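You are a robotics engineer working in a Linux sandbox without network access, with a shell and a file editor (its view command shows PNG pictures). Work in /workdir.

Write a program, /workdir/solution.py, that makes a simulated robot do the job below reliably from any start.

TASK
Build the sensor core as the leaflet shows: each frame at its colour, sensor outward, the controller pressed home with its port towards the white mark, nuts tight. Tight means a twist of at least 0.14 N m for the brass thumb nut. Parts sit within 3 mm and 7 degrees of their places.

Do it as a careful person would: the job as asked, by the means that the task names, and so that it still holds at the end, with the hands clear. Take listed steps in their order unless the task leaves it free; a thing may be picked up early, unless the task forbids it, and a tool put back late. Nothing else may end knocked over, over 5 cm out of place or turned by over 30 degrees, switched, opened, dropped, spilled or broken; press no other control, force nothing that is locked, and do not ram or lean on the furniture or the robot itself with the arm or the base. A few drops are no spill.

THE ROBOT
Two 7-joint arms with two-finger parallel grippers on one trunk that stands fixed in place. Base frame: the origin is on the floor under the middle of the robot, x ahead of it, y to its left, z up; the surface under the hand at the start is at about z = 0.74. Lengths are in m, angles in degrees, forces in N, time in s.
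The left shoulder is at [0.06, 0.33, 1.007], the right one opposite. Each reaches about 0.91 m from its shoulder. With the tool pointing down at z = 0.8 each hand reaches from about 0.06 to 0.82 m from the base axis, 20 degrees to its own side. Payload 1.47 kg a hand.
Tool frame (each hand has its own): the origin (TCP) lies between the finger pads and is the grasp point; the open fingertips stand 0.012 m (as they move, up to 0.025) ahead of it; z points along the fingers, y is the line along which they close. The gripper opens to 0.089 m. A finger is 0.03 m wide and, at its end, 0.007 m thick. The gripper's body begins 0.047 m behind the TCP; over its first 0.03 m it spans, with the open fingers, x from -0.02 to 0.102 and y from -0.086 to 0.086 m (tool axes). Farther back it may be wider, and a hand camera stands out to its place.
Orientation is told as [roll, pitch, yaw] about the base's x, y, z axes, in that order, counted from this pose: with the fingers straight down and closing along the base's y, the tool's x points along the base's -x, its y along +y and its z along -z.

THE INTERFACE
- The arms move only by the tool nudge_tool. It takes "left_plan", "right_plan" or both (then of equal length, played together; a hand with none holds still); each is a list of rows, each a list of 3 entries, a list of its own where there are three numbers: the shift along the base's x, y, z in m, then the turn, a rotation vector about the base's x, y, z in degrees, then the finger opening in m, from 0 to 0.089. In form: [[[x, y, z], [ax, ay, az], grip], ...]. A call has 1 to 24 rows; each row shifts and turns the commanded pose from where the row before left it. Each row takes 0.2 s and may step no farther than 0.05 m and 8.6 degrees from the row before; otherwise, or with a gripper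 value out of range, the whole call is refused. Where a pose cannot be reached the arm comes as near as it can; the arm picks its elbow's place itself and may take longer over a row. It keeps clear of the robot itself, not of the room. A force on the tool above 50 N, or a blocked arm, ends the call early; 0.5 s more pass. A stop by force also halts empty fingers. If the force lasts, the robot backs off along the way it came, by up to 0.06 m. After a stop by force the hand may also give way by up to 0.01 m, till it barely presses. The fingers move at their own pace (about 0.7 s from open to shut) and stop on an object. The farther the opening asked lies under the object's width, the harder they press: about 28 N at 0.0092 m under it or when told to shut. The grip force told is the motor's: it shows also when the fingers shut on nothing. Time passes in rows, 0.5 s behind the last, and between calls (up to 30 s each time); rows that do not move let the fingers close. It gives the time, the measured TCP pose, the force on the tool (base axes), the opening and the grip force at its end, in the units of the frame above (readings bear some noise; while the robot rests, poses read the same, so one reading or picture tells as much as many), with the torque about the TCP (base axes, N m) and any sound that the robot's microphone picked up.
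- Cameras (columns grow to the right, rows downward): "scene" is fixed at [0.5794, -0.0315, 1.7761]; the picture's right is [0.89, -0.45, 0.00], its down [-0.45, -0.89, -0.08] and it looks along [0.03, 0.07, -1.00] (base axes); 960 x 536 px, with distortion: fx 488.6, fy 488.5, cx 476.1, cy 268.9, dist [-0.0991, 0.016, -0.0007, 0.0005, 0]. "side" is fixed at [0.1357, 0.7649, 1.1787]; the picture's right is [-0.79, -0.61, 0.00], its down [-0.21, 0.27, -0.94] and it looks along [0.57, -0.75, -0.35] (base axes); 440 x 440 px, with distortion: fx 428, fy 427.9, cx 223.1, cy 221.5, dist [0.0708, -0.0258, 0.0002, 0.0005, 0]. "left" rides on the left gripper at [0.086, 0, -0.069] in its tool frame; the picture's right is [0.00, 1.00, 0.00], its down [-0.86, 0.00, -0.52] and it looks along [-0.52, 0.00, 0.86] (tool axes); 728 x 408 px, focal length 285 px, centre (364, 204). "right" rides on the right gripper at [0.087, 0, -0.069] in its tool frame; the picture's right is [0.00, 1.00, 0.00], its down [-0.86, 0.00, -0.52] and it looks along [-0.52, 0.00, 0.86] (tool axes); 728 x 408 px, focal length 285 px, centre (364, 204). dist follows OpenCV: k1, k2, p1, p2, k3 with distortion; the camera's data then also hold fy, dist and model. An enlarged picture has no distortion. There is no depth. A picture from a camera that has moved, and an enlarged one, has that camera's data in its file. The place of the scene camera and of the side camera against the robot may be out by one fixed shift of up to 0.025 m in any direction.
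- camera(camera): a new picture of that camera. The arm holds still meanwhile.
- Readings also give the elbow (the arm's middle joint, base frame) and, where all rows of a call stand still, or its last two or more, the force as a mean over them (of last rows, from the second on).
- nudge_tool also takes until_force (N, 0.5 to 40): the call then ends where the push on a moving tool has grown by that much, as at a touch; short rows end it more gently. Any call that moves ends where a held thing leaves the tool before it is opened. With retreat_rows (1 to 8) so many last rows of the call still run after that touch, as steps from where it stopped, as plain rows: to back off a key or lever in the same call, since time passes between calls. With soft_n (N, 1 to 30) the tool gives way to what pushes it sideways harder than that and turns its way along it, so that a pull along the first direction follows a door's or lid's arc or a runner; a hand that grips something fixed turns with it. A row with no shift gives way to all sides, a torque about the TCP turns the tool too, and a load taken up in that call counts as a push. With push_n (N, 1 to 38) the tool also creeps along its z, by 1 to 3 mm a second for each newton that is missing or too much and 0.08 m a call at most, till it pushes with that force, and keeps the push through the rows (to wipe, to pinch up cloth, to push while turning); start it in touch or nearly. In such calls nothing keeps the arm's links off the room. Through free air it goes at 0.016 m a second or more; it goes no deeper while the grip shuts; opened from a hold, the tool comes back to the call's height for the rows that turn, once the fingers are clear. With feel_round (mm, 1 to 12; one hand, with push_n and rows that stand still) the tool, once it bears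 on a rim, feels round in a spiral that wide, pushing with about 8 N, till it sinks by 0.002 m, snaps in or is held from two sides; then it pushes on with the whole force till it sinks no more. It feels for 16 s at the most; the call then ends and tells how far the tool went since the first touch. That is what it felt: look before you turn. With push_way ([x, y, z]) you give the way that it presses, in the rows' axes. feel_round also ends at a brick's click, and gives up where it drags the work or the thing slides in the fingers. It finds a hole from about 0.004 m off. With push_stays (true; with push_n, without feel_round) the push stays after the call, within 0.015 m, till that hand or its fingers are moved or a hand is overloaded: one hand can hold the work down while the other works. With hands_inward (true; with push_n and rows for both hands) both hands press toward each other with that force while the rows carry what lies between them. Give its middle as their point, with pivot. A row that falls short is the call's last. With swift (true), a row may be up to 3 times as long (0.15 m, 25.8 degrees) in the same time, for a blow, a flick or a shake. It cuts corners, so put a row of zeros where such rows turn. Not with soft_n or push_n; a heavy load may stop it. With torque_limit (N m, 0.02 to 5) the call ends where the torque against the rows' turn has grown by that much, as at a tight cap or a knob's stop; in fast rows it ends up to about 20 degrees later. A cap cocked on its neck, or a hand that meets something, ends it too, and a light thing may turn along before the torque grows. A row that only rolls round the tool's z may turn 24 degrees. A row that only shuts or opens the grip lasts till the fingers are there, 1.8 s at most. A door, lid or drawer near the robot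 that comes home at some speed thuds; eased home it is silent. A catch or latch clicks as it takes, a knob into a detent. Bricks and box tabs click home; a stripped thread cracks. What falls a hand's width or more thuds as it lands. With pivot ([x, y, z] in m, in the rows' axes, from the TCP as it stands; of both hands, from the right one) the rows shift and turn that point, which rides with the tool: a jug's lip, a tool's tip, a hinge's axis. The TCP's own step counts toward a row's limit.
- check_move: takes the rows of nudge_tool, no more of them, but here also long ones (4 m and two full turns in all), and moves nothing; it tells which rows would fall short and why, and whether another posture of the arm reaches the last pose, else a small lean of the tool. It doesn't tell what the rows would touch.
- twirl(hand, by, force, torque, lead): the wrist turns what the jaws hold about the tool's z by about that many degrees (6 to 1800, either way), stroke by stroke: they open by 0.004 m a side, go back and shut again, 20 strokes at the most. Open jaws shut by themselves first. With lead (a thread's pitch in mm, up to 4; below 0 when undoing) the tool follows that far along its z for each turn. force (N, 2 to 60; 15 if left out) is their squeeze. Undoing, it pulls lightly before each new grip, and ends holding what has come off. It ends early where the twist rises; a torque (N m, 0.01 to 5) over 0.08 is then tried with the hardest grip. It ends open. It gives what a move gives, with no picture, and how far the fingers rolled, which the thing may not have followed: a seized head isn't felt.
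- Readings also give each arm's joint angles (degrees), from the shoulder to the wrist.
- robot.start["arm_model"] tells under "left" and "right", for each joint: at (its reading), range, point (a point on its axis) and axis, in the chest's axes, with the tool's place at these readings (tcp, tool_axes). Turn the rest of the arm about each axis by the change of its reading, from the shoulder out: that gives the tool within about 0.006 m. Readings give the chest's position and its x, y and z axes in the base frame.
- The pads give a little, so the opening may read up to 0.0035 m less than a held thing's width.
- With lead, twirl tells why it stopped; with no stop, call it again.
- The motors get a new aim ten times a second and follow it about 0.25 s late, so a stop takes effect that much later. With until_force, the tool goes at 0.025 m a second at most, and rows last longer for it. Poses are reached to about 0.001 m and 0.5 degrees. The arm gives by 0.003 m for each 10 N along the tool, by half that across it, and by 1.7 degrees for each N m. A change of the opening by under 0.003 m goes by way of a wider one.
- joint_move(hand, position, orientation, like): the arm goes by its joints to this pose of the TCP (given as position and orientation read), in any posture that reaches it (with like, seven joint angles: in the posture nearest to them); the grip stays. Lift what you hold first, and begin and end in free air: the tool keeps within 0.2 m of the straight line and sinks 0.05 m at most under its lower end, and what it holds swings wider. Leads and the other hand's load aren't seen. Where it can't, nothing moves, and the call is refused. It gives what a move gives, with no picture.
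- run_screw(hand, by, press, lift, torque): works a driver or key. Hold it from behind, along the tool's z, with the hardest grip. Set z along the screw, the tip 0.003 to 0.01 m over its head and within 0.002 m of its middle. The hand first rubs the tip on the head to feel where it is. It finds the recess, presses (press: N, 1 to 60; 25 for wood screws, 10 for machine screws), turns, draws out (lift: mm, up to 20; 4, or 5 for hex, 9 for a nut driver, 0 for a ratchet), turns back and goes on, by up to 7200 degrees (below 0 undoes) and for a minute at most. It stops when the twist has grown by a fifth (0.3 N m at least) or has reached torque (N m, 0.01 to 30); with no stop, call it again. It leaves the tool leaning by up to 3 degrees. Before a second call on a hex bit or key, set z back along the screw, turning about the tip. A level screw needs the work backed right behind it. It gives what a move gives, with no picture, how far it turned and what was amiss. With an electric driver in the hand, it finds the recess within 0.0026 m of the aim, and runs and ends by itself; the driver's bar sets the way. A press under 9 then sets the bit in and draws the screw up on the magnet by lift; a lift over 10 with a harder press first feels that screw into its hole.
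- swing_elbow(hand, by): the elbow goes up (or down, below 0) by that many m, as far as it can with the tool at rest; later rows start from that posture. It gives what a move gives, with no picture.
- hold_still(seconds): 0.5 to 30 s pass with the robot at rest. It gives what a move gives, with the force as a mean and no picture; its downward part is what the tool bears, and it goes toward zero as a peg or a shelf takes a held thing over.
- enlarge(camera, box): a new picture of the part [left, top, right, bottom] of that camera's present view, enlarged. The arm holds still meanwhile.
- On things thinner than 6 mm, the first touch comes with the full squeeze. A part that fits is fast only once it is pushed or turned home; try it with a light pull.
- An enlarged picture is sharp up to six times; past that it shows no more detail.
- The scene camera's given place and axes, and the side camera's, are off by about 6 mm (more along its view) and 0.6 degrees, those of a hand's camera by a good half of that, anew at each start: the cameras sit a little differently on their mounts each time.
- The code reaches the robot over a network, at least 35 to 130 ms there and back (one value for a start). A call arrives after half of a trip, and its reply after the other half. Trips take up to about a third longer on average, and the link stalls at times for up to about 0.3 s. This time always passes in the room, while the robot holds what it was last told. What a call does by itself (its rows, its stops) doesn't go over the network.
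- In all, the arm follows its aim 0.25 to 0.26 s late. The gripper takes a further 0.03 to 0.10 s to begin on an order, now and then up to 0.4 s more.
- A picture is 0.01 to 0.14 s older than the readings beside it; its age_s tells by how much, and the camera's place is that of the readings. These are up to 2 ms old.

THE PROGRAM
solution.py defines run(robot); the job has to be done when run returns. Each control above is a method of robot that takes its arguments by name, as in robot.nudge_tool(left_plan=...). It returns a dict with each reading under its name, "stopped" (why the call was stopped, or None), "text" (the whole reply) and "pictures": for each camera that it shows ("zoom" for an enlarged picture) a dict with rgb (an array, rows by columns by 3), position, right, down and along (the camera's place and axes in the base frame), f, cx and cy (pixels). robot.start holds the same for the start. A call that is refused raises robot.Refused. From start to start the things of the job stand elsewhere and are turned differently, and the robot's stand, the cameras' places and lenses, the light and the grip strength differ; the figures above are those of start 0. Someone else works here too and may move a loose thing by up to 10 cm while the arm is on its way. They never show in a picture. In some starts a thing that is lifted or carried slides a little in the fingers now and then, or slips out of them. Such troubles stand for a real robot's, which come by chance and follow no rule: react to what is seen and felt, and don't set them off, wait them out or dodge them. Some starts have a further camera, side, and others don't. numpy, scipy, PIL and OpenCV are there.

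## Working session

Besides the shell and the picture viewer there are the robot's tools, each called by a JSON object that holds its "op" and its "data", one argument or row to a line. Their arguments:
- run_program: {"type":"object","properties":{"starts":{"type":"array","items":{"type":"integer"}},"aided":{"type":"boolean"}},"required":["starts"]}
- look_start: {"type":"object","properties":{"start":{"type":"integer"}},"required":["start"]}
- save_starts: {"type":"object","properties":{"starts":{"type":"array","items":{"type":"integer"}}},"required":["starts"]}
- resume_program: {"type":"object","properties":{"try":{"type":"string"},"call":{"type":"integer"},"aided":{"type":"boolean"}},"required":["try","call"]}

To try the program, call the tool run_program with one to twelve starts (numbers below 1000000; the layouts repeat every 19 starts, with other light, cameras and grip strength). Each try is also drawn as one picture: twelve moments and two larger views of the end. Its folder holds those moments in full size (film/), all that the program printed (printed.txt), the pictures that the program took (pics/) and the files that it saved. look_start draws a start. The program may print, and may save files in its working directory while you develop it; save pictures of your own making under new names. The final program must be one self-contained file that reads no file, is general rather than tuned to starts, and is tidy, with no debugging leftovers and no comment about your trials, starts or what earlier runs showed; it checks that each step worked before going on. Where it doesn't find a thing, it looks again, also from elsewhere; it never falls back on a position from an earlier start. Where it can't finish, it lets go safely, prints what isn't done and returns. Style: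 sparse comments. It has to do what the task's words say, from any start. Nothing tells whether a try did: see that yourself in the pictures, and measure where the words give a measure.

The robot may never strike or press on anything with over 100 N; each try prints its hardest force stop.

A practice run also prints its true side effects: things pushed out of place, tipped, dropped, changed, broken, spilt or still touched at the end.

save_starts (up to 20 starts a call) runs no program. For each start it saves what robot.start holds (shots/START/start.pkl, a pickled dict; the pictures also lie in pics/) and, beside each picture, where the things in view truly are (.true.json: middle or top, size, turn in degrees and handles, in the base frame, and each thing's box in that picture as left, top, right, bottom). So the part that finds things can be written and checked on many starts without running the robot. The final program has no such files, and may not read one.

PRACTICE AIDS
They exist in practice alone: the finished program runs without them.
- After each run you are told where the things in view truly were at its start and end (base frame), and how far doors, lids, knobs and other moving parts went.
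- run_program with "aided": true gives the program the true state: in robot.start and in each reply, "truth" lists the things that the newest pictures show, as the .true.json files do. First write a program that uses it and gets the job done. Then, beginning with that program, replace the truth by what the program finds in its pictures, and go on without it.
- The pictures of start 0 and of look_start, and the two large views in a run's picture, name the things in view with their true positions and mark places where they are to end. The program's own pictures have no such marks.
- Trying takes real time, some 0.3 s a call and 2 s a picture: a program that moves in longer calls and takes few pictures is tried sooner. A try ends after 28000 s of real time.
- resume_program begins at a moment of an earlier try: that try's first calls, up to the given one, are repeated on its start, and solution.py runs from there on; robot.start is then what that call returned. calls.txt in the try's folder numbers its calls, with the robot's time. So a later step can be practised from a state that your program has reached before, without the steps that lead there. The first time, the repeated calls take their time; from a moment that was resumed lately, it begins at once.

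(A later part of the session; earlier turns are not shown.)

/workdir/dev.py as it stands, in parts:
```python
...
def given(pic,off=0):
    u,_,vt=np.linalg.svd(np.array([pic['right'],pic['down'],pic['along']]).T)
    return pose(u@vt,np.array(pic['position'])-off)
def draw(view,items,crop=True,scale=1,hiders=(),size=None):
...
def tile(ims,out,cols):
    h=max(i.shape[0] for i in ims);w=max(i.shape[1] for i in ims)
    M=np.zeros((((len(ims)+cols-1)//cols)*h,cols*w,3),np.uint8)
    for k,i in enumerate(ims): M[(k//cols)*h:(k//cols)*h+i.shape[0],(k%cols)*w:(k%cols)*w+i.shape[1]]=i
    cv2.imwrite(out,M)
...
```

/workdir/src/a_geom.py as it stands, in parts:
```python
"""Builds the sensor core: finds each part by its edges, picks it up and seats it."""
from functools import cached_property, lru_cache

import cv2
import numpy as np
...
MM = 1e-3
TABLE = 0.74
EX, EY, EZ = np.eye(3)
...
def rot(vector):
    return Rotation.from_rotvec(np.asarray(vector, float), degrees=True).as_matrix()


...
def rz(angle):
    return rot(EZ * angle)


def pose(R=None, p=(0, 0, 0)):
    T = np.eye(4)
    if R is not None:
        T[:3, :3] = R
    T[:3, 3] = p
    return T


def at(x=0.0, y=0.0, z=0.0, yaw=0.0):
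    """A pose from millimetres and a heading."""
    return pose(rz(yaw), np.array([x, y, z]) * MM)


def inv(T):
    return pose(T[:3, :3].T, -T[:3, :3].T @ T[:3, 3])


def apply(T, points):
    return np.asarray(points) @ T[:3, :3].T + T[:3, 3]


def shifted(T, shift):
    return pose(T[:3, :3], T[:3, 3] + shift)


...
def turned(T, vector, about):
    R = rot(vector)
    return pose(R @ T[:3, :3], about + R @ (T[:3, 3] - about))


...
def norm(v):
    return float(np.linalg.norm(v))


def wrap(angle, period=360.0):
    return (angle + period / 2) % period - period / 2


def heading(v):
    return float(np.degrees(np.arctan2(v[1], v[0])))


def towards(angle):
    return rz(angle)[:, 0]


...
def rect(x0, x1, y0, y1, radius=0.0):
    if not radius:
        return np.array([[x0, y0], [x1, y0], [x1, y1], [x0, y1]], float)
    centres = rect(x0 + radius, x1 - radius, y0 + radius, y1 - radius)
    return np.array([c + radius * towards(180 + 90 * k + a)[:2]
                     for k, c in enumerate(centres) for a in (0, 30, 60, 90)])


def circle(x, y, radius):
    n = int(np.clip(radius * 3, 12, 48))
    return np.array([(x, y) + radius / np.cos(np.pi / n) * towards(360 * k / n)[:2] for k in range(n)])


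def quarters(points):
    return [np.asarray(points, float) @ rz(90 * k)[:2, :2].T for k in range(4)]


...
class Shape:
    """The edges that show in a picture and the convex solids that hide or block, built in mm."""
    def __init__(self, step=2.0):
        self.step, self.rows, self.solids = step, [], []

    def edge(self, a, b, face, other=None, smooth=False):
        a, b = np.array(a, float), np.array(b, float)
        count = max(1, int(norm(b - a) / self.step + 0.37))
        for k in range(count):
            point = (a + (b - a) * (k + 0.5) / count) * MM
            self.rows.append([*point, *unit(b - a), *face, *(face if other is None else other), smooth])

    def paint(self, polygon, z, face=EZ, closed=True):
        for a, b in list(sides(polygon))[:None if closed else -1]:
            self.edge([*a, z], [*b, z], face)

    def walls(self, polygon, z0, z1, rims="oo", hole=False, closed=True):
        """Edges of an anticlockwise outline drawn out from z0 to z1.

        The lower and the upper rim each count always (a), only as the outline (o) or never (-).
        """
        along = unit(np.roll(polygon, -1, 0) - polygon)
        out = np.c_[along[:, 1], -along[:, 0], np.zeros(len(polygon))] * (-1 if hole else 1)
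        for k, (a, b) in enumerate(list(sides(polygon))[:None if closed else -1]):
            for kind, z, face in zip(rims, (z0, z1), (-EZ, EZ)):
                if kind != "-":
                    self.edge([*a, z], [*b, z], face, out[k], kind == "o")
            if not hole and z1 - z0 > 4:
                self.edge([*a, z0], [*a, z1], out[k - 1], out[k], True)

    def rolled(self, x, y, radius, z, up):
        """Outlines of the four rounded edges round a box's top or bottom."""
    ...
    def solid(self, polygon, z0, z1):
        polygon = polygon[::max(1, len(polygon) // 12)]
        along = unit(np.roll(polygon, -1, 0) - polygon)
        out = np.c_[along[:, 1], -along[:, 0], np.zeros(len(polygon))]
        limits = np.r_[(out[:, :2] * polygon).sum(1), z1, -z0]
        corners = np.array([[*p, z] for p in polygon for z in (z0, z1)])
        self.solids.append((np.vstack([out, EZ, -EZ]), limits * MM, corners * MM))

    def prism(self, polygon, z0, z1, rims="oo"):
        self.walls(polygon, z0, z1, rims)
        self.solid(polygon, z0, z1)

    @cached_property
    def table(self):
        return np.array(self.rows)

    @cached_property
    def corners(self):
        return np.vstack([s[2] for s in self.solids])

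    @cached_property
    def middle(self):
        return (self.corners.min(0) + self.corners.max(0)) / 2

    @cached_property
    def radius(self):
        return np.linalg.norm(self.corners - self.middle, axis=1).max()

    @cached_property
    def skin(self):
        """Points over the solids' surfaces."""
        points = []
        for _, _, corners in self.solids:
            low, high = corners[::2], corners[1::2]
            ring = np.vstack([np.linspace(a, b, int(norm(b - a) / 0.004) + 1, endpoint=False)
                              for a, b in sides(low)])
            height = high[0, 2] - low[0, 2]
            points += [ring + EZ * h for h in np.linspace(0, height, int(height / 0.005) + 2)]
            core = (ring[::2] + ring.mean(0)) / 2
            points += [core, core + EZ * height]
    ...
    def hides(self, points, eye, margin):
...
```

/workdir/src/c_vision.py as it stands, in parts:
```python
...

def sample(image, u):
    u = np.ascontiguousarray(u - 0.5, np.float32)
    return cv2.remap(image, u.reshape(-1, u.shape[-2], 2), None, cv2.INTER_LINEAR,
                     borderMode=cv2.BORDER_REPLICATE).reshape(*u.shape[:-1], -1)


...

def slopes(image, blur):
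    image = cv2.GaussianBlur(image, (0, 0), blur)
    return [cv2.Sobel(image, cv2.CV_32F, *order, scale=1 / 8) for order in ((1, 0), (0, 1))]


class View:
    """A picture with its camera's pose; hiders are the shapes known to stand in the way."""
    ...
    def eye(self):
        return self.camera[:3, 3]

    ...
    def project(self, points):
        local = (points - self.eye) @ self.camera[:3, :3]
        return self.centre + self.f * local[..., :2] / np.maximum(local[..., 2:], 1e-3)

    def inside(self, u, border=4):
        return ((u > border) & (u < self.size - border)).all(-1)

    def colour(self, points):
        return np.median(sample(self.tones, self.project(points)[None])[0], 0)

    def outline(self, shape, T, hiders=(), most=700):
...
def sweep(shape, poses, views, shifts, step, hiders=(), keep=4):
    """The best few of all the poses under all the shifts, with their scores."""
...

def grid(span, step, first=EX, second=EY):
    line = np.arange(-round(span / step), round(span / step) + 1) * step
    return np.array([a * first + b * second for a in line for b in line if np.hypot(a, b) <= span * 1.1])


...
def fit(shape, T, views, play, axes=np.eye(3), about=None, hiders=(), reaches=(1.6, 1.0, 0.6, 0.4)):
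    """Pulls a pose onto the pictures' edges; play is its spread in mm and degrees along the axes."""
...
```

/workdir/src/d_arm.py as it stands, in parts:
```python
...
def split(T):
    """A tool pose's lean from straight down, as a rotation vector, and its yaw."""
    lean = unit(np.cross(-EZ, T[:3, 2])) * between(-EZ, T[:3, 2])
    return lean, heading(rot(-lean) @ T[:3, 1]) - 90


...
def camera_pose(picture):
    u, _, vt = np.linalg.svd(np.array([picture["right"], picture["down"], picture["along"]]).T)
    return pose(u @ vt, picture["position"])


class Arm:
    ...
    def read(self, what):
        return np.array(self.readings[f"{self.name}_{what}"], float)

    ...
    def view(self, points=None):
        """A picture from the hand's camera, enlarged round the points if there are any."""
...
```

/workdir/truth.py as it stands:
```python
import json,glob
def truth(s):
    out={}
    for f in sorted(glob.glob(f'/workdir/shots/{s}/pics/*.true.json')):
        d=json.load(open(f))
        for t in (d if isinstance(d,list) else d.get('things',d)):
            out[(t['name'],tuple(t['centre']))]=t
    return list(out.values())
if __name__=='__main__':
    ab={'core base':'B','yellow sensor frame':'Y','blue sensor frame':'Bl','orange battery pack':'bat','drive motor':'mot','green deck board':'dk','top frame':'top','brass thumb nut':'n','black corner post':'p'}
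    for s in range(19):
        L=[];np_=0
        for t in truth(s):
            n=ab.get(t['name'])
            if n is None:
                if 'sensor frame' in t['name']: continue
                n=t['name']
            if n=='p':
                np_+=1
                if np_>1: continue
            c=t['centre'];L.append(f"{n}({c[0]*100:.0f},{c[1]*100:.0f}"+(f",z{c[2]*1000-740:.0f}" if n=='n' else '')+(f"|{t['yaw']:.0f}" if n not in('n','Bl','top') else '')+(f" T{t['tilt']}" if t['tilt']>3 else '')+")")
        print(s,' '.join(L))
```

View /workdir/v/b.png

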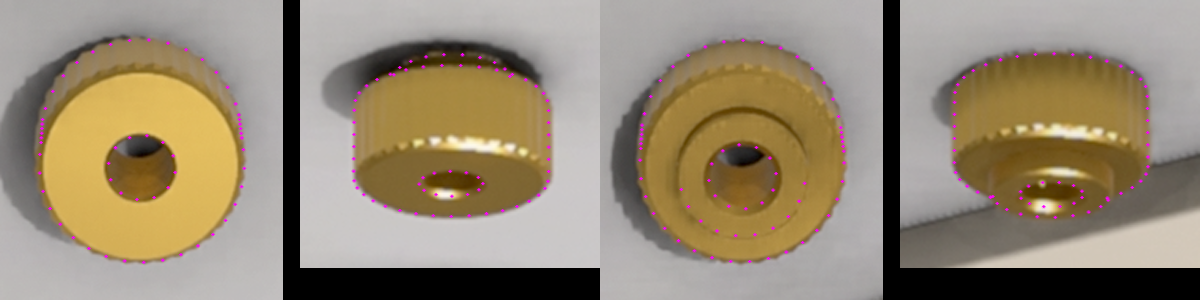

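```bash
cd /workdir && cat > src/b_models.py <<'E'

# ---------------------------------------------------------------- the parts, in mm

PLATE, ROD, ROD_TIP, SUPPORT, POST = 8.5, 47.0, 106.0, 40.3, 84.0
SIDES = {"yellow": 0, "green": 90, "blue": 180, "red": 270}


def base_shape():
    s = Shape(2.5)
    s.solid(rect(-62, 62, -62, 62), 0, PLATE - 0.2)
    for strip in quarters([[59.9, 29.9], [51.3, 29.9], [51.3, -29.9], [59.9, -29.9]]):
        s.paint(strip, PLATE, closed=False)
    for colour, spots in zip(SIDES, quarters([[56.5, -22], [56.5, 0], [56.5, 22]])):
        s.mark(colour, spots, PLATE)
    for x, y in quarters([ROD, ROD]):
        s.prism(circle(x, y, 2.8), PLATE, 93, "--")
        s.prism(circle(x, y, 3.0), 94, ROD_TIP - 2, "--")
    s.walls(rect(-32.2, 32.2, -33.7, -4.3), PLATE, PLATE + 3.3, hole=True)
    s.walls(np.array([[-35, -19], [-35, -36], [35, -36], [35, -19]]), PLATE, PLATE + 3.3, closed=False)
    s.walls(circle(0, 19.5, 18.25), PLATE, PLATE + 3.3, hole=True)
    s.walls(circle(0, 19.5, 20.3), PLATE, PLATE + 3.3)
    for x, y in ((38.5, 11), (-38.5, 0)):
        s.prism(rect(x - 3.4, x + 3.4, -17.9, 17.9), PLATE, SUPPORT, "-a")
        s.prism(circle(x, y, 1.9), SUPPORT, 46, "--")
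    for bracket in quarters([[40.1, 60.4], [40.1, 56.6], [56.6, 56.6], [56.6, 40.1], [60.4, 40.1]]):
        s.walls(bracket, PLATE, PLATE + 3.9, closed=False)
    return s


def battery_shape():
    s = Shape()
    s.prism(rect(-31.2, 31.2, -13.7, 13.7, 3.2), 2.7, 13.6, "--")
    s.solid(rect(-28.5, 28.5, -11, 11), 0, 16.3)
    s.rolled(28.5, 11, 2.7, 13.6, 1)
    s.rolled(28.5, 11, 2.7, 2.7, -1)
    s.paint(rect(7.5, 26.6, -10.7, 10.7), 16.3)
    s.mark("orange", [*rect(-24, -12, -7, 7), *rect(-6, 2, -7, 7)], 16.3)
    s.mark("not orange", rect(12, 22, -6, 6), 16.3)
    s.mark("not orange", [*rect(-18, 18, -23, 23), (-41, 0), (41, 0)], 8)
    return s


def motor_shape():
    s = Shape(1.5)
    s.prism(circle(0, 0, 17.4), 0, 18)
    s.solid(rect(-12.5, 12.5, -12.5, 12.5), 22.6, 24.2)
    for i in (-1, 1):
        s.prism(rect(*sorted((i * 7.3, i * 13.1)), -5.05, 5.05), 24.2, 27.6, "-a")
        s.paint(circle(0, i * 9.6, 3.2), 24.7)
        s.mark("not dark", [(i * 10.2, -2), (i * 10.2, 2)], 27.6)
        for j in (-1, 1):
            ear = [(i * 11.9, j * 11.5) + 4.7 * towards(heading((i, j)) + a)[:2] for a in range(-90, 91, 20)]
            s.paint(np.array(ear), 24.2, closed=False)
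            s.solid(circle(i * 11.9, j * 11.5, 4.6), 22.6, 24.2)
    s.mark("dark", [*rect(-8, 8, -10, 10), *rect(-3, 3, -3, 3)], 24.2)
    s.mark("dark", quarters([15, 0]), 18)
    s.mark("not dark", quarters([26, 0]) + quarters([20, 20]), 12)
    return s


def deck_shape():
    s = Shape()
    s.prism(rect(-43, 43, -22, 22, 2), 0, 1.6, "-a")
    s.paint(circle(38.6, 11, 2.35), 1.6)
    s.paint(circle(-38.6, 0, 2.35), 1.6)
    s.paint(np.array([[42.3, 5.6], [28.3, 5.6], [28.3, -20.4], [42.3, -20.4]]), 1.6, closed=False)
    s.prism(rect(-20, 20, 11, 14.5), 1.6, 10.1)
    s.prism(rect(-20, 20, -14.5, -11), 1.6, 10.1)
    s.mark("green", [*rect(-37, -28, -15, 15), (-33, 8), (-33, -8), (0, 0), (31, 17), (-12, 19), (12, -19)], 1.6)
    s.mark("not green", rect(32, 38, -15, 0), 1.6)
    s.mark("not green", [*rect(-25, 25, -30, 30), (-51, 0), (51, 0)], 1.6)
    return s


def controller_shape():
    s = Shape(1.5)
    s.prism(rect(-25.9, 25.9, -14.55, 14.55, 2), 8, 9.6)
    s.prism(rect(-18.5, -1.15, -7.85, 7.85), 9.6, 12.7, "-a")
    s.prism(rect(20.4, 26.4, -3.9, 3.9), 9.6, 12.2, "-a")
    for i in (-1, 1):
        s.solid(rect(-19, 19, i * 12.7 - 1.2, i * 12.7 + 1.2), 0, 8)
        for j in (-1, 1):
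            s.paint(circle(i * 23.2, j * 11.85, 1.4), 9.6)
    s.mark("dark", [*rect(3, 10, -8, 8), *rect(-22.5, 15, -5, 5), (6, 0), (12, 0)], 9.6)
    s.mark("not dark", rect(-14, -6, -4, 4), 12.7)
    s.mark("not dark", [*rect(-15, 15, -23, 23), (-34, 0), (34, 0)], 5)
    return s


def post_shape():
    s = Shape(1.2)
    s.solid(rect(-8.9, 8.9, -8.9, 8.9), 0, POST)
    for z, face in ((POST, EZ), (0, -EZ)):
        s.paint(circle(0, 0, 3.3), z, face)
        for notch in quarters([[8.9, -1.5], [4.9, -1.5], [4.9, 1.5], [8.9, 1.5]]):
            s.paint(notch, z, face, closed=False)
        for k, i in product(range(4), (-1, 1)):
            R = rz(90 * k)
            s.edge(R @ [8.9, i * 1.8, z], R @ [8.9, i * 8.1, z], face, R @ EX)
    s.step = 3.5
    s.walls(rect(-8.9, 8.9, -8.9, 8.9, 0.8), 0, POST, "--")
    for z in (8, 30, 54, 76):
        s.mark("dark", quarters([9.4, 0]), z)
    s.mark("not dark", quarters([21, 0]), -2)
    s.mark("not dark", quarters([21, 0]), POST + 2)
    return s


def frame_shape(colour):
    """Lies in the xy plane, its top towards y and its sensor towards z."""
    s = Shape(2.5)
    s.walls(np.vstack(quarters([[41.5, -26.5], [41.5, 26.5]])), -1, 1, "aa")
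    corner = [[41.5, 26.5], [26.5, 41.5], [25.5, 33.2], [33.2, 25.5]]
    for block in [*quarters(rect(33.2, 41.5, -26.5, 26.5)), *quarters(corner), rect(-14.9, 14.9, -11.9, 11.9)]:
        s.solid(block, -1, 1)
    for z, face in ((1, EZ), (-1, -EZ)):
        for line in ([[33.2, -22], [33.2, 22]], [[19.65, 16], [27.65, 24]], [[16, 19.65], [24, 27.65]]):
            for copy in quarters(line):
                s.paint(copy, z, face, closed=False)
        for i in (-1, 1):
            s.edge([i * 14.9, -10, z], [i * 14.9, 10, z], face)
            s.edge([-9, i * 11.9, z], [9, i * 11.9, z], face)
        s.mark(colour, np.vstack(quarters([[37.3, -18], [37.3, 18]])), z * 1.4 - 0.4)
    s.mark(colour, rect(-7, 7, -4, 4), -1.8)
    s.mark("not " + colour, rect(-7, 7, -4, 4), 2.7)
    s.step = 1.5
    s.prism(rect(-12.7, 12.7, -8.7, 8.7, 2.5), 1, 2.7, "-a")
    return s


def top_shape():
    s = Shape(2.5)
    for line in ([[51.5, -34], [51.5, 34]], [[42.7, -32], [42.7, 32]], [[56.9, 39], [56.9, 54.9]],
                 [[54.9, 56.9], [39, 56.9]], [[22.7, 19], [37.7, 34]], [[19, 22.7], [34, 37.7]]):
        for copy in quarters(line):
            s.paint(copy, 3, closed=False)
    for x, y in quarters([ROD, ROD]):
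        s.paint(circle(x, y, 3.55), 3)
    for block in quarters(rect(42.7, 51.5, -37, 37)) + quarters(rect(37, 56.9, 37, 56.9)):
        s.solid(block, 0, 3)
    s.prism(circle(0, 0, 21.8), 3, 5.8)
    s.prism(circle(0, 0, 11), 5.8, 29.1, "-o")
    s.mark("dark", quarters([17, 0]) + quarters([12, 12]), 5.8)
    s.mark("dark", quarters([5, 5]), 29.1)
    s.mark("not dark", quarters([33, 0]) + quarters([24, 24]), 3)
    return s


def nut_shape():
    s = Shape(1.5)
    s.prism(circle(0, 0, 11), 3.3, 12.2)
    s.prism(circle(0, 0, 7), 0, 2.7, "a-")
    s.paint(circle(0, 0, 3.65), 12.8)
    s.paint(circle(0, 0, 3.65), 0, -EZ)
    s.mark("brass", quarters([8, 0]) + quarters([5, 5]), 12.8)
    s.mark("brass", quarters([9, 0]) + quarters([6.5, 6.5]), 2.4)
    s.mark("not brass", quarters([18, 0]) + quarters([13, 13]), 7)
    return s


def stand_shape():
    s = Shape(4)
    s.prism(rect(-52, 52, -96, 96), 0, 8, "oa")
    for y in (-72, -24, 24, 72):
        s.prism(circle(-24, y, 2.4), 8, 14, "--")
        s.mark("dark", [(24, y)], 30)
        s.mark("dark", [(24, y)], 80)
    s.mark("beige", [(x, y) for x in (-45, -2, 45) for y in (-89, -48, 0, 48, 89)], 8)
    s.mark("not beige", [*rect(-64, 64, -60, 60), *rect(-30, 30, -108, 108)], 4)
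    return s


def rack_shape():
    s = Shape(4)
    s.prism(rect(-49, 49, -88, 88), 0, 21.5, "aa")
    s.mark("beige", [(x, y) for x in (-43, 43) for y in (-82, -44, 0, 44, 82)], 21.5)
    s.mark("not beige", [*rect(-66, 66, -60, 60), *rect(-30, 30, -105, 105)], 10)
    for y in (-67, -23, 21, 65):
        s.mark("vivid", [(-15, y), (15, y)], 83)
    return s


@lru_cache
def hand_shape(gap):
    """The gripper in its tool frame, open by a whole number of millimetres."""
    s, inner, tip = Shape(), gap / 2, fingertip(gap * MM) / MM
    for i in (-1, 1):
        for half, thick, back, front in ((15, 6.5, 10, 0), (15, 12.5, 41, 10), (9, 21, 65, 36)):
            s.solid(rect(-half, half, *sorted((i * inner, i * (inner + thick)))), tip - back, tip - front)
    s.solid(rect(-8, 8, -54 - 0.4 * gap, 54 + 0.4 * gap), -77, -37)
    s.solid(rect(-21, 21, -46, 46), -77, -47)
    s.solid(rect(-40, 40, -50, 50, 20), -200, -77)
    s.solid(rect(20, 106, -16, 16), -115, -66)
    return s


def fingertip(gap):
    """How far the fingertips stand ahead of the TCP."""
    return np.interp(gap / MM, (30, 45, 60, 75, 89), (25, 23.5, 21, 17, 12)) * MM
E
python3 - <<'E'
s=open('/workdir/src/a_geom.py').read()
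s=s.replace("import cached_property, lru_cache\n","import cached_property, lru_cache\nfrom itertools import product\n")
s=s.replace("self.step, self.rows, self.solids = step, [], []","self.step, self.rows, self.solids, self.marks = step, [], [], []")
s=s.replace('''    def walls(self''','''    def mark(self, colour, spots, z):
        self.marks += [(colour, np.array([x, y, z + 0.4]) * MM) for x, y in spots]

    def walls(self''')
open('/workdir/src/a_geom.py','w').write(s)
E
cat >> dev.py <<'E'
from truth import truth
def scene_view(s):
    p=pickle.load(open(f'/workdir/shots/{s}/start.pkl','rb'))['pictures']['scene']
    K=np.array([[p['f'],0,p['cx']-.5],[0,p.get('fy',p['f']),p['cy']-.5],[0,0,1]])
    K2=np.array([[2*p['f'],0,2*p['cx']-.5],[0,2*p['f'],2*p['cy']-.5],[0,0,1]]);h,w=p['rgb'].shape[:2]
    m=cv2.initUndistortRectifyMap(K,np.array(p.get('dist',[0]*5),float),None,K2,(2*w,2*h),cv2.CV_32FC1)
    return View(dict(rgb=cv2.remap(p['rgb'],*m,cv2.INTER_CUBIC),f=2*p['f'],cx=2*p['cx'],cy=2*p['cy']),given(p))
def true_pose(t):
    c=np.array(t['centre'])*1e3;n=t['name']
    if 'sensor' in n: return n.split()[0],at(*c,t['yaw'])@pose(rot(EX*90))
    k={'core base':'base','black corner post':'post','orange battery pack':'battery','drive motor':'motor','green deck board':'deck','top frame':'top','brass thumb nut':'nut'}[n]
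    return k,at(c[0],c[1],t['foot_top_z'][0]*1e3,t['yaw'])
E
cat > t4.py <<'E'
exec(open('/workdir/dev.py').read())
SH=dict(base=base_shape(),battery=battery_shape(),motor=motor_shape(),deck=deck_shape(),post=post_shape(),top=top_shape(),nut=nut_shape(),**{c:frame_shape(c) for c in SIDES})
out={}
for s in range(19):
    v=scene_view(s);tr=[true_pose(t) for t in truth(s)]
    g=grid(.04,.003);best=[]
    for k,T in tr:
        if k in('base','top'):
            sc,T1=sweep(SH[k],[T],[v],g,.003,keep=1)[0];best.append((sc,T1[:3,3]-T[:3,3]))
    d=max(best,key=lambda b:b[0])[1]
    tab=np.array([[x,y,TABLE] for x in np.linspace(.35,.8,30) for y in np.linspace(-.45,.45,40)]);tab=tab[v.inside(v.project(tab))];w=v.colour(tab)
    for k,T in tr:
        sc,T1=sweep(SH[k],[shifted(T,d)],[v],grid(.015,.0015),.0015,keep=1)[0]
        sc,T1=fit(SH[k],T1,[v],(3,3,.01,.01,.01,1))
        if sc<.3:continue
        for c,p in SH[k].marks:
            if SH[k].hides(p[None],apply(inv(T1),v.eye),0)[0]:continue
            out.setdefault((k,c),[]).append(v.colour(apply(T1,p[None]))-w)
    P=[T for k,T in tr if k=='post']
    if len(P)==4:
        c=np.mean([T[:3,3] for T in P],0)+d;S=at(c[0]*1e3,c[1]*1e3,740,heading(P[0][:3,0])+90)@at(-24)
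        for c,p in stand_shape().marks: out.setdefault(('stand',c),[]).append(v.colour(apply(S,p[None]))-w)
    print(s,np.round(d*1e3),np.round(w,2),round(float(np.exp(w[0])-16)),end='; ')
print()
for k,a in out.items():
    a=np.array(a);h=np.degrees(np.arctan2(a[:,2],a[:,1]));h=wrap(h-np.median(h))+np.median(h);q=(5,25,50,75,95)
    print(f"{k[0]:8s}{k[1]:11s}{len(a):4d} l",np.percentile(a[:,0],q).round(2),'sat',np.percentile(np.hypot(a[:,1],a[:,2]),q).round(2),'hue',np.percentile(h,q).round(0))
E
time python3 t4.py
```

```text
0 [-9.  9.  0.] [5.34 0.03 0.06] 193; 1 [-9. -6.  0.] [5.31 0.01 0.03] 187; 2 [6. 0. 0.] [ 5.19  0.01 -0.  ] 163; 3 [-15.   9.   0.] [5.35 0.02 0.05] 194; 4 [12. 15.  0.] [5.18 0.02 0.05] 161; 5 [-9. -6.  0.] [ 5.12 -0.02 -0.02] 151; 6 [-9.  0.  0.] [5.19 0.05 0.08] 163; 7 [ 0. -6.  0.] [5.33 0.05 0.06] 190; 8 [-6.  3.  0.] [5.22 0.02 0.02] 168; 9 [-6. -3.  0.] [5.27 0.04 0.09] 178; 10 [ 9. 12.  0.] [5.04 0.02 0.05] 138; 11 [ 15. -12.   0.] [5.3  0.06 0.08] 185; 12 [-21.  -3.   0.] [5.34 0.03 0.06] 192; 13 [  0. -15.   0.] [ 5.23  0.   -0.01] 171; 14 [ 12. -18.   0.] [ 5.32  0.02 -0.01] 188; 15 [ 9. -9.  0.] [5.3  0.05 0.06] 184; 16 [9. 6. 0.] [ 5.12 -0.1  -0.06] 151; 17 [-9. -3.  0.] [ 5.18 -0.02  0.04] 162; 18 [12. -3.  0.] [ 5.36 -0.04 -0.05] 196; 
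base    yellow       51 l [-0.36 -0.25 -0.18 -0.11  0.03] sat [0.55 0.71 0.8  0.89 1.1 ] hue [75. 76. 77. 80. 86.]
base    green        51 l [-0.71 -0.52 -0.47 -0.32 -0.22] sat [0.36 0.45 0.51 0.65 0.7 ] hue [160. 161. 162. 163. 165.]
base    blue         51 l [-0.57 -0.47 -0.38 -0.28 -0.2 ] sat [0.47 0.57 0.66 0.76 0.91] hue [-118. -115. -113. -111. -109.]
base    red          51 l [-0.66 -0.53 -0.47 -0.41 -0.29] sat [0.65 0.78 0.83 0.97 1.22] hue [28. 29. 29. 30. 31.]
yellow  yellow      150 l [-0.83 -0.58 -0.32 -0.12  0.16] sat [0.11 0.18 0.38 0.52 0.69] hue [63. 67. 70. 73. 76.]
yellow  not yellow   72 l [-1.08 -0.86 -0.66 -0.45 -0.11] sat [0.13 0.16 0.21 0.31 0.63] hue [59. 64. 66. 69. 74.]
red     red         151 l [-1.07 -0.73 -0.45 -0.15  0.08] sat [0.04 0.18 0.35 0.46 0.61] hue [34. 38. 42. 51. 68.]
red     not red      72 l [-1.15 -0.9  -0.69 -0.52 -0.19] sat [0.1  0.15 0.21 0.37 0.56] hue [36. 40. 47. 63. 69.]
green   green       167 l [-0.87 -0.63 -0.36 -0.14  0.05] sat [0.04 0.12 0.16 0.23 0.3 ] hue [ 66.  89. 109. 131. 144.]
green   not green    68 l [-1.27 -0.95 -0.64 -0.48 -0.27] sat [0.1  0.12 0.15 0.18 0.31] hue [ 65.  70.  91. 110. 143.]
blue    blue        182 l [-0.85 -0.55 -0.28 -0.1   0.14] sat [0.02 0.07 0.11 0.21 0.33] hue [-107. -102.  -89.   61.   71.]
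blue    not blue     68 l [-1.1  -0.88 -0.67 -0.39 -0.17] sat [0.02 0.05 0.09 0.15 0.24] hue [-110.  -97.  -65.   55.   67.]
post    dark        616 l [-1.69 -1.46 -1.23 -0.87 -0.27] sat [0.02 0.05 0.09 0.11 0.17] hue [-17.  53.  65.  70.  90.]
post    not dark    551 l [-1.41 -0.36 -0.14  0.    0.12] sat [0.01 0.02 0.11 0.12 0.14] hue [-74.  65.  69.  71. 225.]
battery orange      152 l [-0.97 -0.78 -0.44 -0.26  0.13] sat [0.21 0.66 1.25 1.43 1.5 ] hue [43. 49. 59. 61. 62.]
battery not orange  190 l [-0.48 -0.27 -0.05  0.03  0.12] sat [0.   0.01 0.02 0.11 0.16] hue [-103.    9.   57.   65.  203.]
motor   not dark    216 l [-0.17 -0.05  0.02  0.2   0.28] sat [0.   0.01 0.01 0.07 0.13] hue [-126.  -94.   61.  100.  199.]
motor   dark        206 l [-1.58 -1.24 -1.02 -0.78 -0.51] sat [0.02 0.15 0.28 0.35 0.47] hue [-287. -118. -116. -111.   60.]
deck    green       189 l [-1.33 -1.19 -1.08 -0.97 -0.75] sat [0.42 0.69 0.84 0.93 1.  ] hue [168. 173. 176. 177. 179.]
deck    not green   190 l [-0.32 -0.19 -0.08  0.13  0.23] sat [0.   0.01 0.02 0.03 0.05] hue [-103.   74.  110.  199.  236.]
top     dark        191 l [-1.28 -1.14 -1.03 -0.16  0.28] sat [0.01 0.02 0.04 0.05 0.12] hue [-42.  25.  44.  60.  77.]
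top     not dark    144 l [-0.04  0.    0.1   0.25  0.42] sat [0.   0.01 0.01 0.03 0.06] hue [-104.   52.   73.  160.  222.]
nut     brass       448 l [-0.74 -0.46 -0.11  0.16  0.3 ] sat [0.05 0.38 0.72 0.82 0.9 ] hue [ 73.  75.  76.  84. 205.]
nut     not brass   448 l [-0.34 -0.1  -0.04  0.02  0.1 ] sat [0.   0.01 0.01 0.02 0.12] hue [-117.  -26.   64.   73.  202.]
stand   dark        152 l [-1.65 -1.37 -1.13 -0.97 -0.61] sat [0.01 0.02 0.04 0.07 0.12] hue [-94.  -7.  45.  66.  86.]
stand   beige       285 l [-1.33 -0.22  0.01  0.11  0.22] sat [0.01 0.07 0.1  0.12 0.13] hue [-27.  66.  69.  72. 107.]
stand   not beige   152 l [-1.23 -0.23 -0.04  0.04  0.15] sat [0.   0.01 0.01 0.02 0.08] hue [-194. -119.  -83.   19.   73.]
real	0m29.883s
user	0m29.619s
sys	0m2.518s
```

```bash
cd /workdir && python3 - <<'E'
s=open('/workdir/src/c_vision.py').read()
s=s.replace('''def slopes(image, blur):''','''def ramp(x, low, high):
    return np.clip((x - low) / (high - low), 0, 1)


def likeness(colour, tone):
    """From 0 to 1: how well tones, counted from the table's grey, go by that name."""
    light, a, b = np.moveaxis(tone, -1, 0)
    depth = np.hypot(a, b)
    if colour == "dark":
        return ramp(-light, 0.5, 0.95) * ramp(-depth, -0.8, -0.55)
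    if colour == "vivid":
        return ramp(depth, 0.14, 0.3)
    hue, width, low, high = HUES[colour]
    like = ramp(depth, low, high) * np.exp(-(wrap(np.degrees(np.arctan2(b, a)) - hue) / width) ** 4)
    if colour == "beige":
        return like * ramp(-depth, -0.4, -0.25)
    if colour == "brass":
        return np.maximum(like, 0.8 * ramp(light, 0.15, 0.28) * ramp(b, 0.1, 0.25))
    return like


def slopes(image, blur):''')
s=s.replace('''def sample(image, u):''','''# hue, its spread, and the depths of colour at which it begins to count and counts in full
HUES = {"red": (28, 22, 0.2, 0.45), "orange": (53, 16, 0.5, 0.9), "yellow": (75, 18, 0.22, 0.45),
        "brass": (77, 20, 0.22, 0.45), "beige": (69, 40, 0.035, 0.075), "green": (165, 45, 0.15, 0.35),
        "blue": (-113, 45, 0.1, 0.3)}


def sample(image, u):''')
s=s.replace('''    def colour(self, points):
        return np.median(sample(self.tones, self.project(points)[None])[0], 0)
''','''    @cached_property
    def grey(self):
        line = np.linspace(0, 1, 40)
        u = self.project(np.array([[0.3 + 0.5 * a, b - 0.5, TABLE] for a in line for b in line]))
        if self.inside(u).sum() < 200:
            u = np.array(list(product(line, line))) * self.size
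        tone = sample(self.tones, u[self.inside(u)][None])[0]
        return np.median(tone[tone[:, 0] >= np.percentile(tone[:, 0], 25)], 0)

    def colours(self, shape, T, hiders=()):
        """For each of the shape's colour marks in sight: whether it should show, and how well it does."""
        points = apply(T, np.array([p for _, p in shape.marks]))
        u = self.project(points)
        seen = self.inside(u)
        for other, where in [(shape, T), *self.hiders, *hiders]:
            seen &= ~other.hides(apply(inv(where), points), apply(inv(where), self.eye), 0)
        tone = sample(self.tones, u[None] + np.array([[-0.7, -0.7], [0.7, 0.7]])[:, None]).mean(0) - self.grey
        return [(" " not in name, likeness(name.split()[-1], t))
                for (name, _), t, ok in zip(shape.marks, tone, seen) if ok]
''')
s=s.replace('''def grid(span''','''def tint(shape, T, views, hiders=()):
    """Near 1 where the colours are as they should be, near 0 where they are not."""
    marks = np.array([m for view in views for m in view.colours(shape, T, hiders)], float).reshape(-1, 2)
    wanted, like = marks.T
    return (wanted @ like) / (wanted.sum() + 0.3) - ((1 - wanted) @ like) / ((1 - wanted).sum() + 1)


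def spots(shape, rest, headings, view, centre, span, keep, step=0.003):
    """The poses within span of the centre at which the picture's colours suit the shape best."""
    border = int((shape.radius + 0.03) / step)
    nx, ny = (np.asarray(span) / step * np.ones(2)).astype(int)
    x, y = np.meshgrid(*(c + np.arange(-n - border, n + border + 1) * step for c, n in zip(centre, (nx, ny))),
                       indexing="ij")
    blurred = cv2.GaussianBlur(view.tones, (0, 0), 0.3 * step * view.f / (view.eye[2] - TABLE))

    @lru_cache
    def plan_view(colour, level):
        u = view.project(np.stack([x, y, np.full_like(x, TABLE + level * step)], -1))
        return (likeness(colour, sample(blurred, u) - view.grey) * view.inside(u)).astype(np.float32)

    marks = [(name, apply(rest, p)) for name, p in shape.marks
             if not shape.hides(p[None], apply(inv(rest), 10 * EZ), 0)[0] or " " not in name]
    wanted = np.array([" " not in name for name, _ in marks])
    weights = np.where(wanted, 1 / wanted.sum(), -1 / max(1, (~wanted).sum()))
    scores = np.zeros((len(headings), 2 * nx + 1, 2 * ny + 1), np.float32)
    for score, angle in zip(scores, headings):
        R = rz(angle)
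        for (name, point), weight in zip(marks, weights):
            i, j, level = np.round(R @ point / step).astype(int) + (border, border, 0)
            score += weight * plan_view(name.split()[-1], level)[i:i + 2 * nx + 1, j:j + 2 * ny + 1]
    best, found = scores.max(0), []
    while len(found) < keep and best.max() > 0.15:
        i, j = np.unravel_index(best.argmax(), best.shape)
        place = x[i + border, j + border], y[i + border, j + border], TABLE
        found.append((best[i, j], pose(rz(headings[scores[:, i, j].argmax()]), place) @ rest))
        best[max(0, i - 5):i + 6, max(0, j - 5):j + 6] = 0
    return found


def stitched(pictures, camera):
    """One view out of several enlargements from the same place."""
    f = np.median([p["f"] for p in pictures])
    boxes = [(np.array([[0, 0], p["rgb"].shape[1::-1]]) - (p["cx"], p["cy"])) * f / p["f"] for p in pictures]
    low = np.min(boxes, (0, 1))
    size = tuple((np.max(boxes, (0, 1)) - low).astype(int))
    whole = np.zeros((*size[::-1], 3), np.uint8) + np.median(pictures[0]["rgb"], (0, 1)).astype(np.uint8)
    for p, box in sorted(zip(pictures, boxes), key=lambda pair: pair[0]["f"]):
        scale = f / p["f"]
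        warp = np.c_[np.eye(2) * scale, box[0] - low + (scale - 1) / 2]
        cv2.warpAffine(p["rgb"], warp, size, whole, borderMode=cv2.BORDER_TRANSPARENT)
    return View({"rgb": whole, "f": f, "cx": -low[0], "cy": -low[1]}, camera)


def grid(span''')
open('/workdir/src/c_vision.py','w').write(s)
E
cat > src/e_kinds.py <<'E'

# ---------------------------------------------------------------- the kinds of things

@dataclass(frozen=True)
class Pinch:
    """A place to grip, in mm: the tool points along `way` and closes along `across`."""
    centre: tuple
    way: tuple
    across: tuple
    width: float
    depth: float
    spare: float = 14.0
    steepest: float = 60.0


@dataclass(eq=False)
class Kind:
    """A rest is a pose in which the thing can lie on the table; after `period` degrees it looks the same."""
    name: str
    shape: Shape
    period: float
    rests: list
    pinches: tuple = ()

    def headings(self, rest, step):
        period = self.period if abs(rest[2, 2]) > 0.99 else 360
        return np.linspace(0, period, int(period / step) + 1, endpoint=False)


@dataclass(eq=False)
class Thing:
    kind: Kind
    T: np.ndarray
    score: float = 0.0
    seated: bool = False

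    @property
    def body(self):
        return self.kind.shape, self.T

    @property
    def middle(self):
        return apply(self.T, self.kind.shape.middle)

    @property
    def corners(self):
        return apply(self.T, self.kind.shape.corners)


def resting(shape, turn=(0, 0, 0), height=0.0):
    R = rot(turn)
    middle = R @ shape.middle
    return pose(R, (-middle[0], -middle[1], height * MM - (shape.corners @ R[2]).min()))


def kind(name, shape, period, rests, *pinches):
    return Kind(name, shape, period, [resting(shape, *rest) for rest in rests], pinches)


UPRIGHT, DOWNWARD = ((0, 0, 0), 0), (0, 0, -1)
BASE = kind("base", base_shape(), 360, [UPRIGHT])
BATTERY = kind("battery", battery_shape(), 360, [UPRIGHT])
MOTOR = kind("motor", motor_shape(), 180, [UPRIGHT])
DECK = kind("deck", deck_shape(), 360, [((0, 0, 0), 10), UPRIGHT])
CONTROLLER = kind("controller", controller_shape(), 360, [UPRIGHT])
POSTS = kind("post", post_shape(), 90, [((0, 0, 0), 8)])
FRAMES = {colour: kind(f"{colour} frame", frame_shape(colour), 360, [((90, 0, 0), 4.3)]) for colour in SIDES}
TOP = kind("top frame", top_shape(), 90, [UPRIGHT])
NUT = kind("nut", nut_shape(), 1, [UPRIGHT, ((0, 0, 0), 8), ((180, 0, 0), 0)])
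STAND = kind("stand", stand_shape(), 360, [UPRIGHT])
RACK = kind("rack", rack_shape(), 180, [UPRIGHT])

LEVEL = (5, 5, 0.05, 0.02, 0.02, 5)


def judged(kind, T, views, hiders=(), play=LEVEL, reaches=(1.6, 1.0, 0.6)):
    """The thing as fitted from that pose, scored by its edges and its colours."""
    edges, T = fit(kind.shape, T, views, play, hiders=hiders, reaches=reaches)
    return Thing(kind, T, np.sqrt(edges * max(0.0, tint(kind.shape, T, views, hiders))))


def refined(kind, T, views, span, turns, hiders=(), step=0.0015):
    """The best fit near a pose, within a span and over the given turns about the vertical."""
    middle = apply(T, kind.shape.middle)
    poses = [turned(T, EZ * angle, middle) for angle in turns]
    found = sweep(kind.shape, poses, views, grid(span, step), step, hiders, keep=min(3, len(poses)))
    return max((judged(kind, T, views, hiders) for _, T in found), key=lambda thing: thing.score)


def search(kind, view, centre, span, rests=None, keep=3, hiders=()):
    """Things of a kind in a picture, the likeliest first."""
    fine, found = np.degrees(0.0025 / kind.shape.radius), []
    for rest in kind.rests[:1] if rests is None else rests:
        seeds = spots(kind.shape, rest, kind.headings(rest, max(6, 1.5 * fine)), view, centre, span, keep)
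        for score, T in seeds:
            if score > 0.55 * seeds[0][0]:
                turns = kind.headings(rest, fine)
                if kind.shape.radius > 0.085:
                    turns = np.arange(-6, 7) * fine
                found.append(refined(kind, T, [view], 0.009, turns, hiders))
    return sorted(found, key=lambda thing: -thing.score)
E
sed -i 's/^from functools/from dataclasses import dataclass\nfrom functools/' src/a_geom.py
cat > t5.py <<'E'
import sys
exec(open('/workdir/dev.py').read())
KS=dict(base=BASE,battery=BATTERY,motor=MOTOR,deck=DECK,top=TOP,nut=NUT,controller=CONTROLLER,stand=STAND,rack=RACK)
def test(v,tr,out):
    t0=time.process_time();items=[];line=[]
    for k,K in KS.items():
        t1=time.process_time();f=search(K,v,(.58,.02),(.33,.55),keep=6 if k=='nut' else 3)
        n=4 if k=='nut' else 1;items+=[t.body for t in f[:n]]
        tt=[T for kk,T in tr if kk==k];e=''
        if tt and f and n==1:e=f" e{norm((f[0].T-tt[0])[:2,3])*1e3:.0f}/{wrap(heading(f[0].T[:3,0])-heading(tt[0][:3,0]),K.period):.0f}"
        line.append(f"{k[:4]} {'/'.join(f'{t.score*100:.0f}' for t in f[:n+1])}{e}")
    print(' | '.join(line),f'{time.process_time()-t0:.0f}s')
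    return draw(v,items,size=(760,520))
if __name__=='__main__':
    ims=[]
    for s in (2,1,4):
        log=pickle.load(open(f'runs/010_start{s}/log.pkl','rb'))
        v=stitched(log['tiles'],camera_pose(log['tiles'][0]))
        ims.append(test(v,[true_pose(t) for t in log['truth']],None))
    for s in range(19):
        print(s,end=' ');test(scene_view(s),[true_pose(t) for t in truth(s)],None)
    tile(ims[:2],'v/a.png',2)
E
python3 t5.py
```

```text
base 91 e2/-1 | batt 86/34 e5/-0 | moto 80/45 e5/-0 | deck 92/66 e7/-0 | top 75/26 e5/-0 | nut 90/90/89/31/31 | cont 67/35 | stan 78/53 | rack 70/52 8s
base 83 e13/-0 | batt 27/26 e30/-4 | moto 66/43 e12/1 | deck 90/60 e14/-0 | top 76/28 e12/-0 | nut 85/68/39/38 | cont 70/33 | stan 73/56 | rack 67/62 7s
base 91 e19/0 | batt 82/53 e22/1 | moto 76/46 e18/-0 | deck 89/64 e20/0 | top 78/26 e19/1 | nut 85/83/83/67 | cont 77/45 | stan 68/60 | rack 74/48 8s
0 base 75 e13/1 | batt 15/10 e17/3 | moto 82/52 e17/1 | deck 86/86 e7/0 | top 67/25 e15/1 | nut 88/70/50/45 | cont 68/36 | stan 71/39 | rack 57/46 8s
1 base 75 e14/-0 | batt 70/21 e15/-0 | moto 65/41 e12/0 | deck 83/60 e14/-0 | top 71/26 e12/-0 | nut 71 | cont 62/33 | stan 69/53 | rack 55/52 9s
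2 base 82 e2/-1 | batt 82/40 e6/-0 | moto 74/45 e6/0 | deck 82/65 e7/-0 | top 72/26 e5/-0 | nut 88/86/85/79/33 | cont 62/40 | stan 76/54 | rack 65/52 8s
3 base 75 e19/0 | batt 82/36 e17/0 | moto 75/38 e17/1 | deck 81/64 e14/-0 | top 24/21 e607/-10 | nut 83/80/75/72 | cont 60/40 | stan 66/52 | rack 58/32 8s
4 base 81 e19/0 | batt 67/44 e21/4 | moto 68/45 e18/-0 | deck 73/57 e20/1 | top 73/24 e19/1 | nut 84/82/77/52 | cont 71/39 | stan 63/58 | rack 63/47 8s
5 base 75 e16/0 | batt 81/80 e16/0 | moto 69/34 e11/1 | deck 83/65 e16/0 | top 31/27 e589/14 | nut 88/86/78/75 | cont 69/29 | stan 71/55 | rack 69/41 9s
6 base 73 e7/0 | batt 14/11 e14/90 | moto 76/43 e7/-1 | deck 82/65 e9/-0 | top 63/26 e5/-0 | nut 89/89/88 | cont 74/40 | stan 61/58 | rack 69/31 10s
7 base 68 e11/-1 | batt 78/45 e25/-2 | moto 72/47 e16/1 | deck 81/57 e19/-1 | top 64/30 e6/-0 | nut 84/51/41 | cont 69/34 | stan 57/56 | rack 62/29 9s
8 base 76 e7/0 | batt 79/33 e3/-0 | moto 66/39 e11/-1 | deck 81/81 e3/0 | top 33/25 e200/-16 | nut 88/84/83/42 | cont 68/34 | stan 57/55 | rack 49/42 10s
9 base 69 e5/-0 | batt 78/36 e2/-0 | moto 71/49 e6/2 | deck 84/62 e9/0 | top 65/27 e2/-0 | nut 89/81/79 | cont 68/33 | stan 63/46 | rack 35/34 10s
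10 base 74 e16/-0 | batt 83/44 e13/-0 | moto 75/47 e15/-0 | deck 80/61 e15/-1 | top 60/26 e20/-0 | nut 88/82/81/27 | cont 69/37 | stan 69/44 | rack 48/23 10s
11 base 30/16 e13/-1 | batt 70/29 e20/2 | moto 69/45 e15/-2 | deck 77/58 e17/-1 | top 67/24 e18/-1 | nut 83/82/82/81 | cont 72/36 | stan 55/54 | rack 58/37 11s
12 base 83 e22/0 | batt 13 e668/58 | moto 66/42 e21/-3 | deck 74/53 e20/1 | top 58/30 e25/-0 | nut 81/65 | cont 70/39 | stan 73/38 | rack 52/42 9s
13 base 15/12 e259/-12 | batt 81/52 e19/-0 | moto 74/45 e17/0 | deck 77/59 e17/1 | top 74/28 e14/0 | nut 90/87/81/80/39 | cont 71/38 | stan 68/62 | rack 49/37 10s
14 base 76 e22/1 | batt 78/41 e25/0 | moto 70/45 e21/-0 | deck 82/61 e32/0 | top 59/30 e19/0 | nut 84/0 | cont 68/36 | stan 48/40 | rack 56/43 9s
15 base 77 e11/0 | batt 57/47 e11/0 | moto 70/44 e12/1 | deck 85/62 e15/-0 | top 59/26 e11/-0 | nut 34/32/24/23/20 | cont 65/34 | stan 50/39 | rack 65/38 8s
16 base 78 e11/0 | batt  | moto 67/44 e14/-0 | deck 84/66 e16/1 | top 67/28 e11/1 | nut 87/86/85/85/44 | cont 34/33 | stan 66/55 | rack 72/53 7s
17 base 92 e11/-1 | batt 73/57 e14/-2 | moto 52/38 e206/-23 | deck 80/60 e15/-0 | top 66/28 e9/-0 | nut 87/84/84/65/33 | cont 71/29 | stan 46/36 | rack 56/43 9s
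18 base 72 e15/0 | batt 42/13 e21/1 | moto 44/35 e158/33 | deck 86/65 e23/1 | top 59/24 e12/1 | nut 87/84/81/70/44 | cont 63/27 | stan 74/54 | rack 64/36 10s
```

View /workdir/v/a.png

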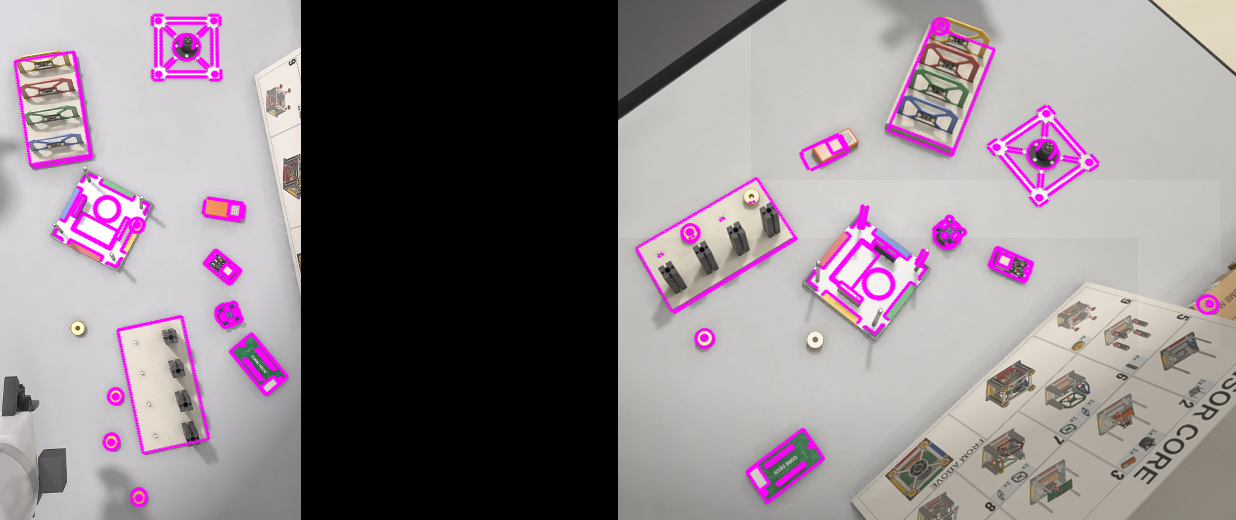

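```bash
cd /workdir && python3 - <<'E'
exec(open('/workdir/dev.py').read())
ims=[]
for s in (0,1,6,7,12,14,15,18,16):
    v=scene_view(s);tr=[true_pose(t) for t in truth(s)]
    b=search(DECK,v,(.58,.02),(.33,.55))[0];d=(b.T-[T for k,T in tr if k=='deck'][0])[:3,3]
    for k,T in tr:
        if k in('nut','battery'):
            K=NUT if k=='nut' else BATTERY
            sc,T1=sweep(K.shape,[shifted(T,d)],[v],grid(.015,.0015),.0015,keep=1)[0];sc,T1=fit(K.shape,T1,[v],LEVEL)
            ti=tint(K.shape,T1,[v])
            if ti<.6 and sc>.4:
                P=apply(T1,np.array([p for n,p in K.shape.marks[:8]]));u=v.project(P);t=np.median(sample(v.tones,u[None])[0],0)-v.grey
                print(s,k,round(sc,2),round(ti,2),'l %.2f sat %.2f hue %.0f'%(t[0],np.hypot(*t[1:]),heading(t[1:])),np.median(sample(v.rgb,u[None])[0],0),round(np.exp(v.grey[0])-16))
                c=u.mean(0).astype(int);ims.append(cv2.resize(v.rgb[c[1]-45:c[1]+45,c[0]-45:c[0]+45,::-1],None,fx=1.6,fy=1.6))
tile(ims,'v/a.png',9)
E
```

```text
0 battery 0.62 0.0 l -0.05 sat 0.40 hue 47 [252.5 183.  146.5] 201
0 nut 0.66 0.41 l 0.07 sat 0.34 hue 92 [255.  250.5 161.5] 201
0 nut 0.56 0.3 l 0.06 sat 0.31 hue 91 [251. 245. 161.] 201
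1 nut 0.5 0.21 l 0.13 sat 0.27 hue 85 [249.5 239.5 178. ] 191
1 nut 0.42 0.0 l 0.21 sat 0.06 hue 73 [252.  244.5 225.5] 191
6 battery 0.49 0.0 l -0.37 sat 0.47 hue 42 [162.  103.5  83. ] 169
7 nut 0.46 0.0 l 0.18 sat 0.10 hue 115 [253.5 252.  212.5] 196
7 nut 0.46 0.0 l 0.21 sat 0.06 hue 149 [255.  254.5 231. ] 196
12 battery 0.66 0.0 l 0.08 sat 0.18 hue 45 [248.  209.5 186.5] 197
12 nut 0.49 0.0 l 0.21 sat 0.02 hue -160 [250.  248.5 237. ] 197
12 nut 0.42 0.0 l 0.20 sat 0.03 hue -129 [249.5 247.  237.5] 197
14 nut 0.57 0.03 l 0.15 sat 0.23 hue 94 [255.  255.  202.5] 202
15 nut 0.52 0.0 l 0.26 sat 0.06 hue -132 [255.  255.  252.5] 193
15 nut 0.42 0.0 l 0.26 sat 0.07 hue -131 [254.5 255.  252. ] 193
15 nut 0.6 0.0 l 0.23 sat 0.05 hue 158 [254.5 255.  235. ] 193
18 battery 0.61 0.29 l -0.12 sat 0.63 hue 49 [249.5 168.  129. ] 200
16 battery 0.58 0.0 l 0.20 sat 0.28 hue 44 [211.  190.5 174. ] 154
```

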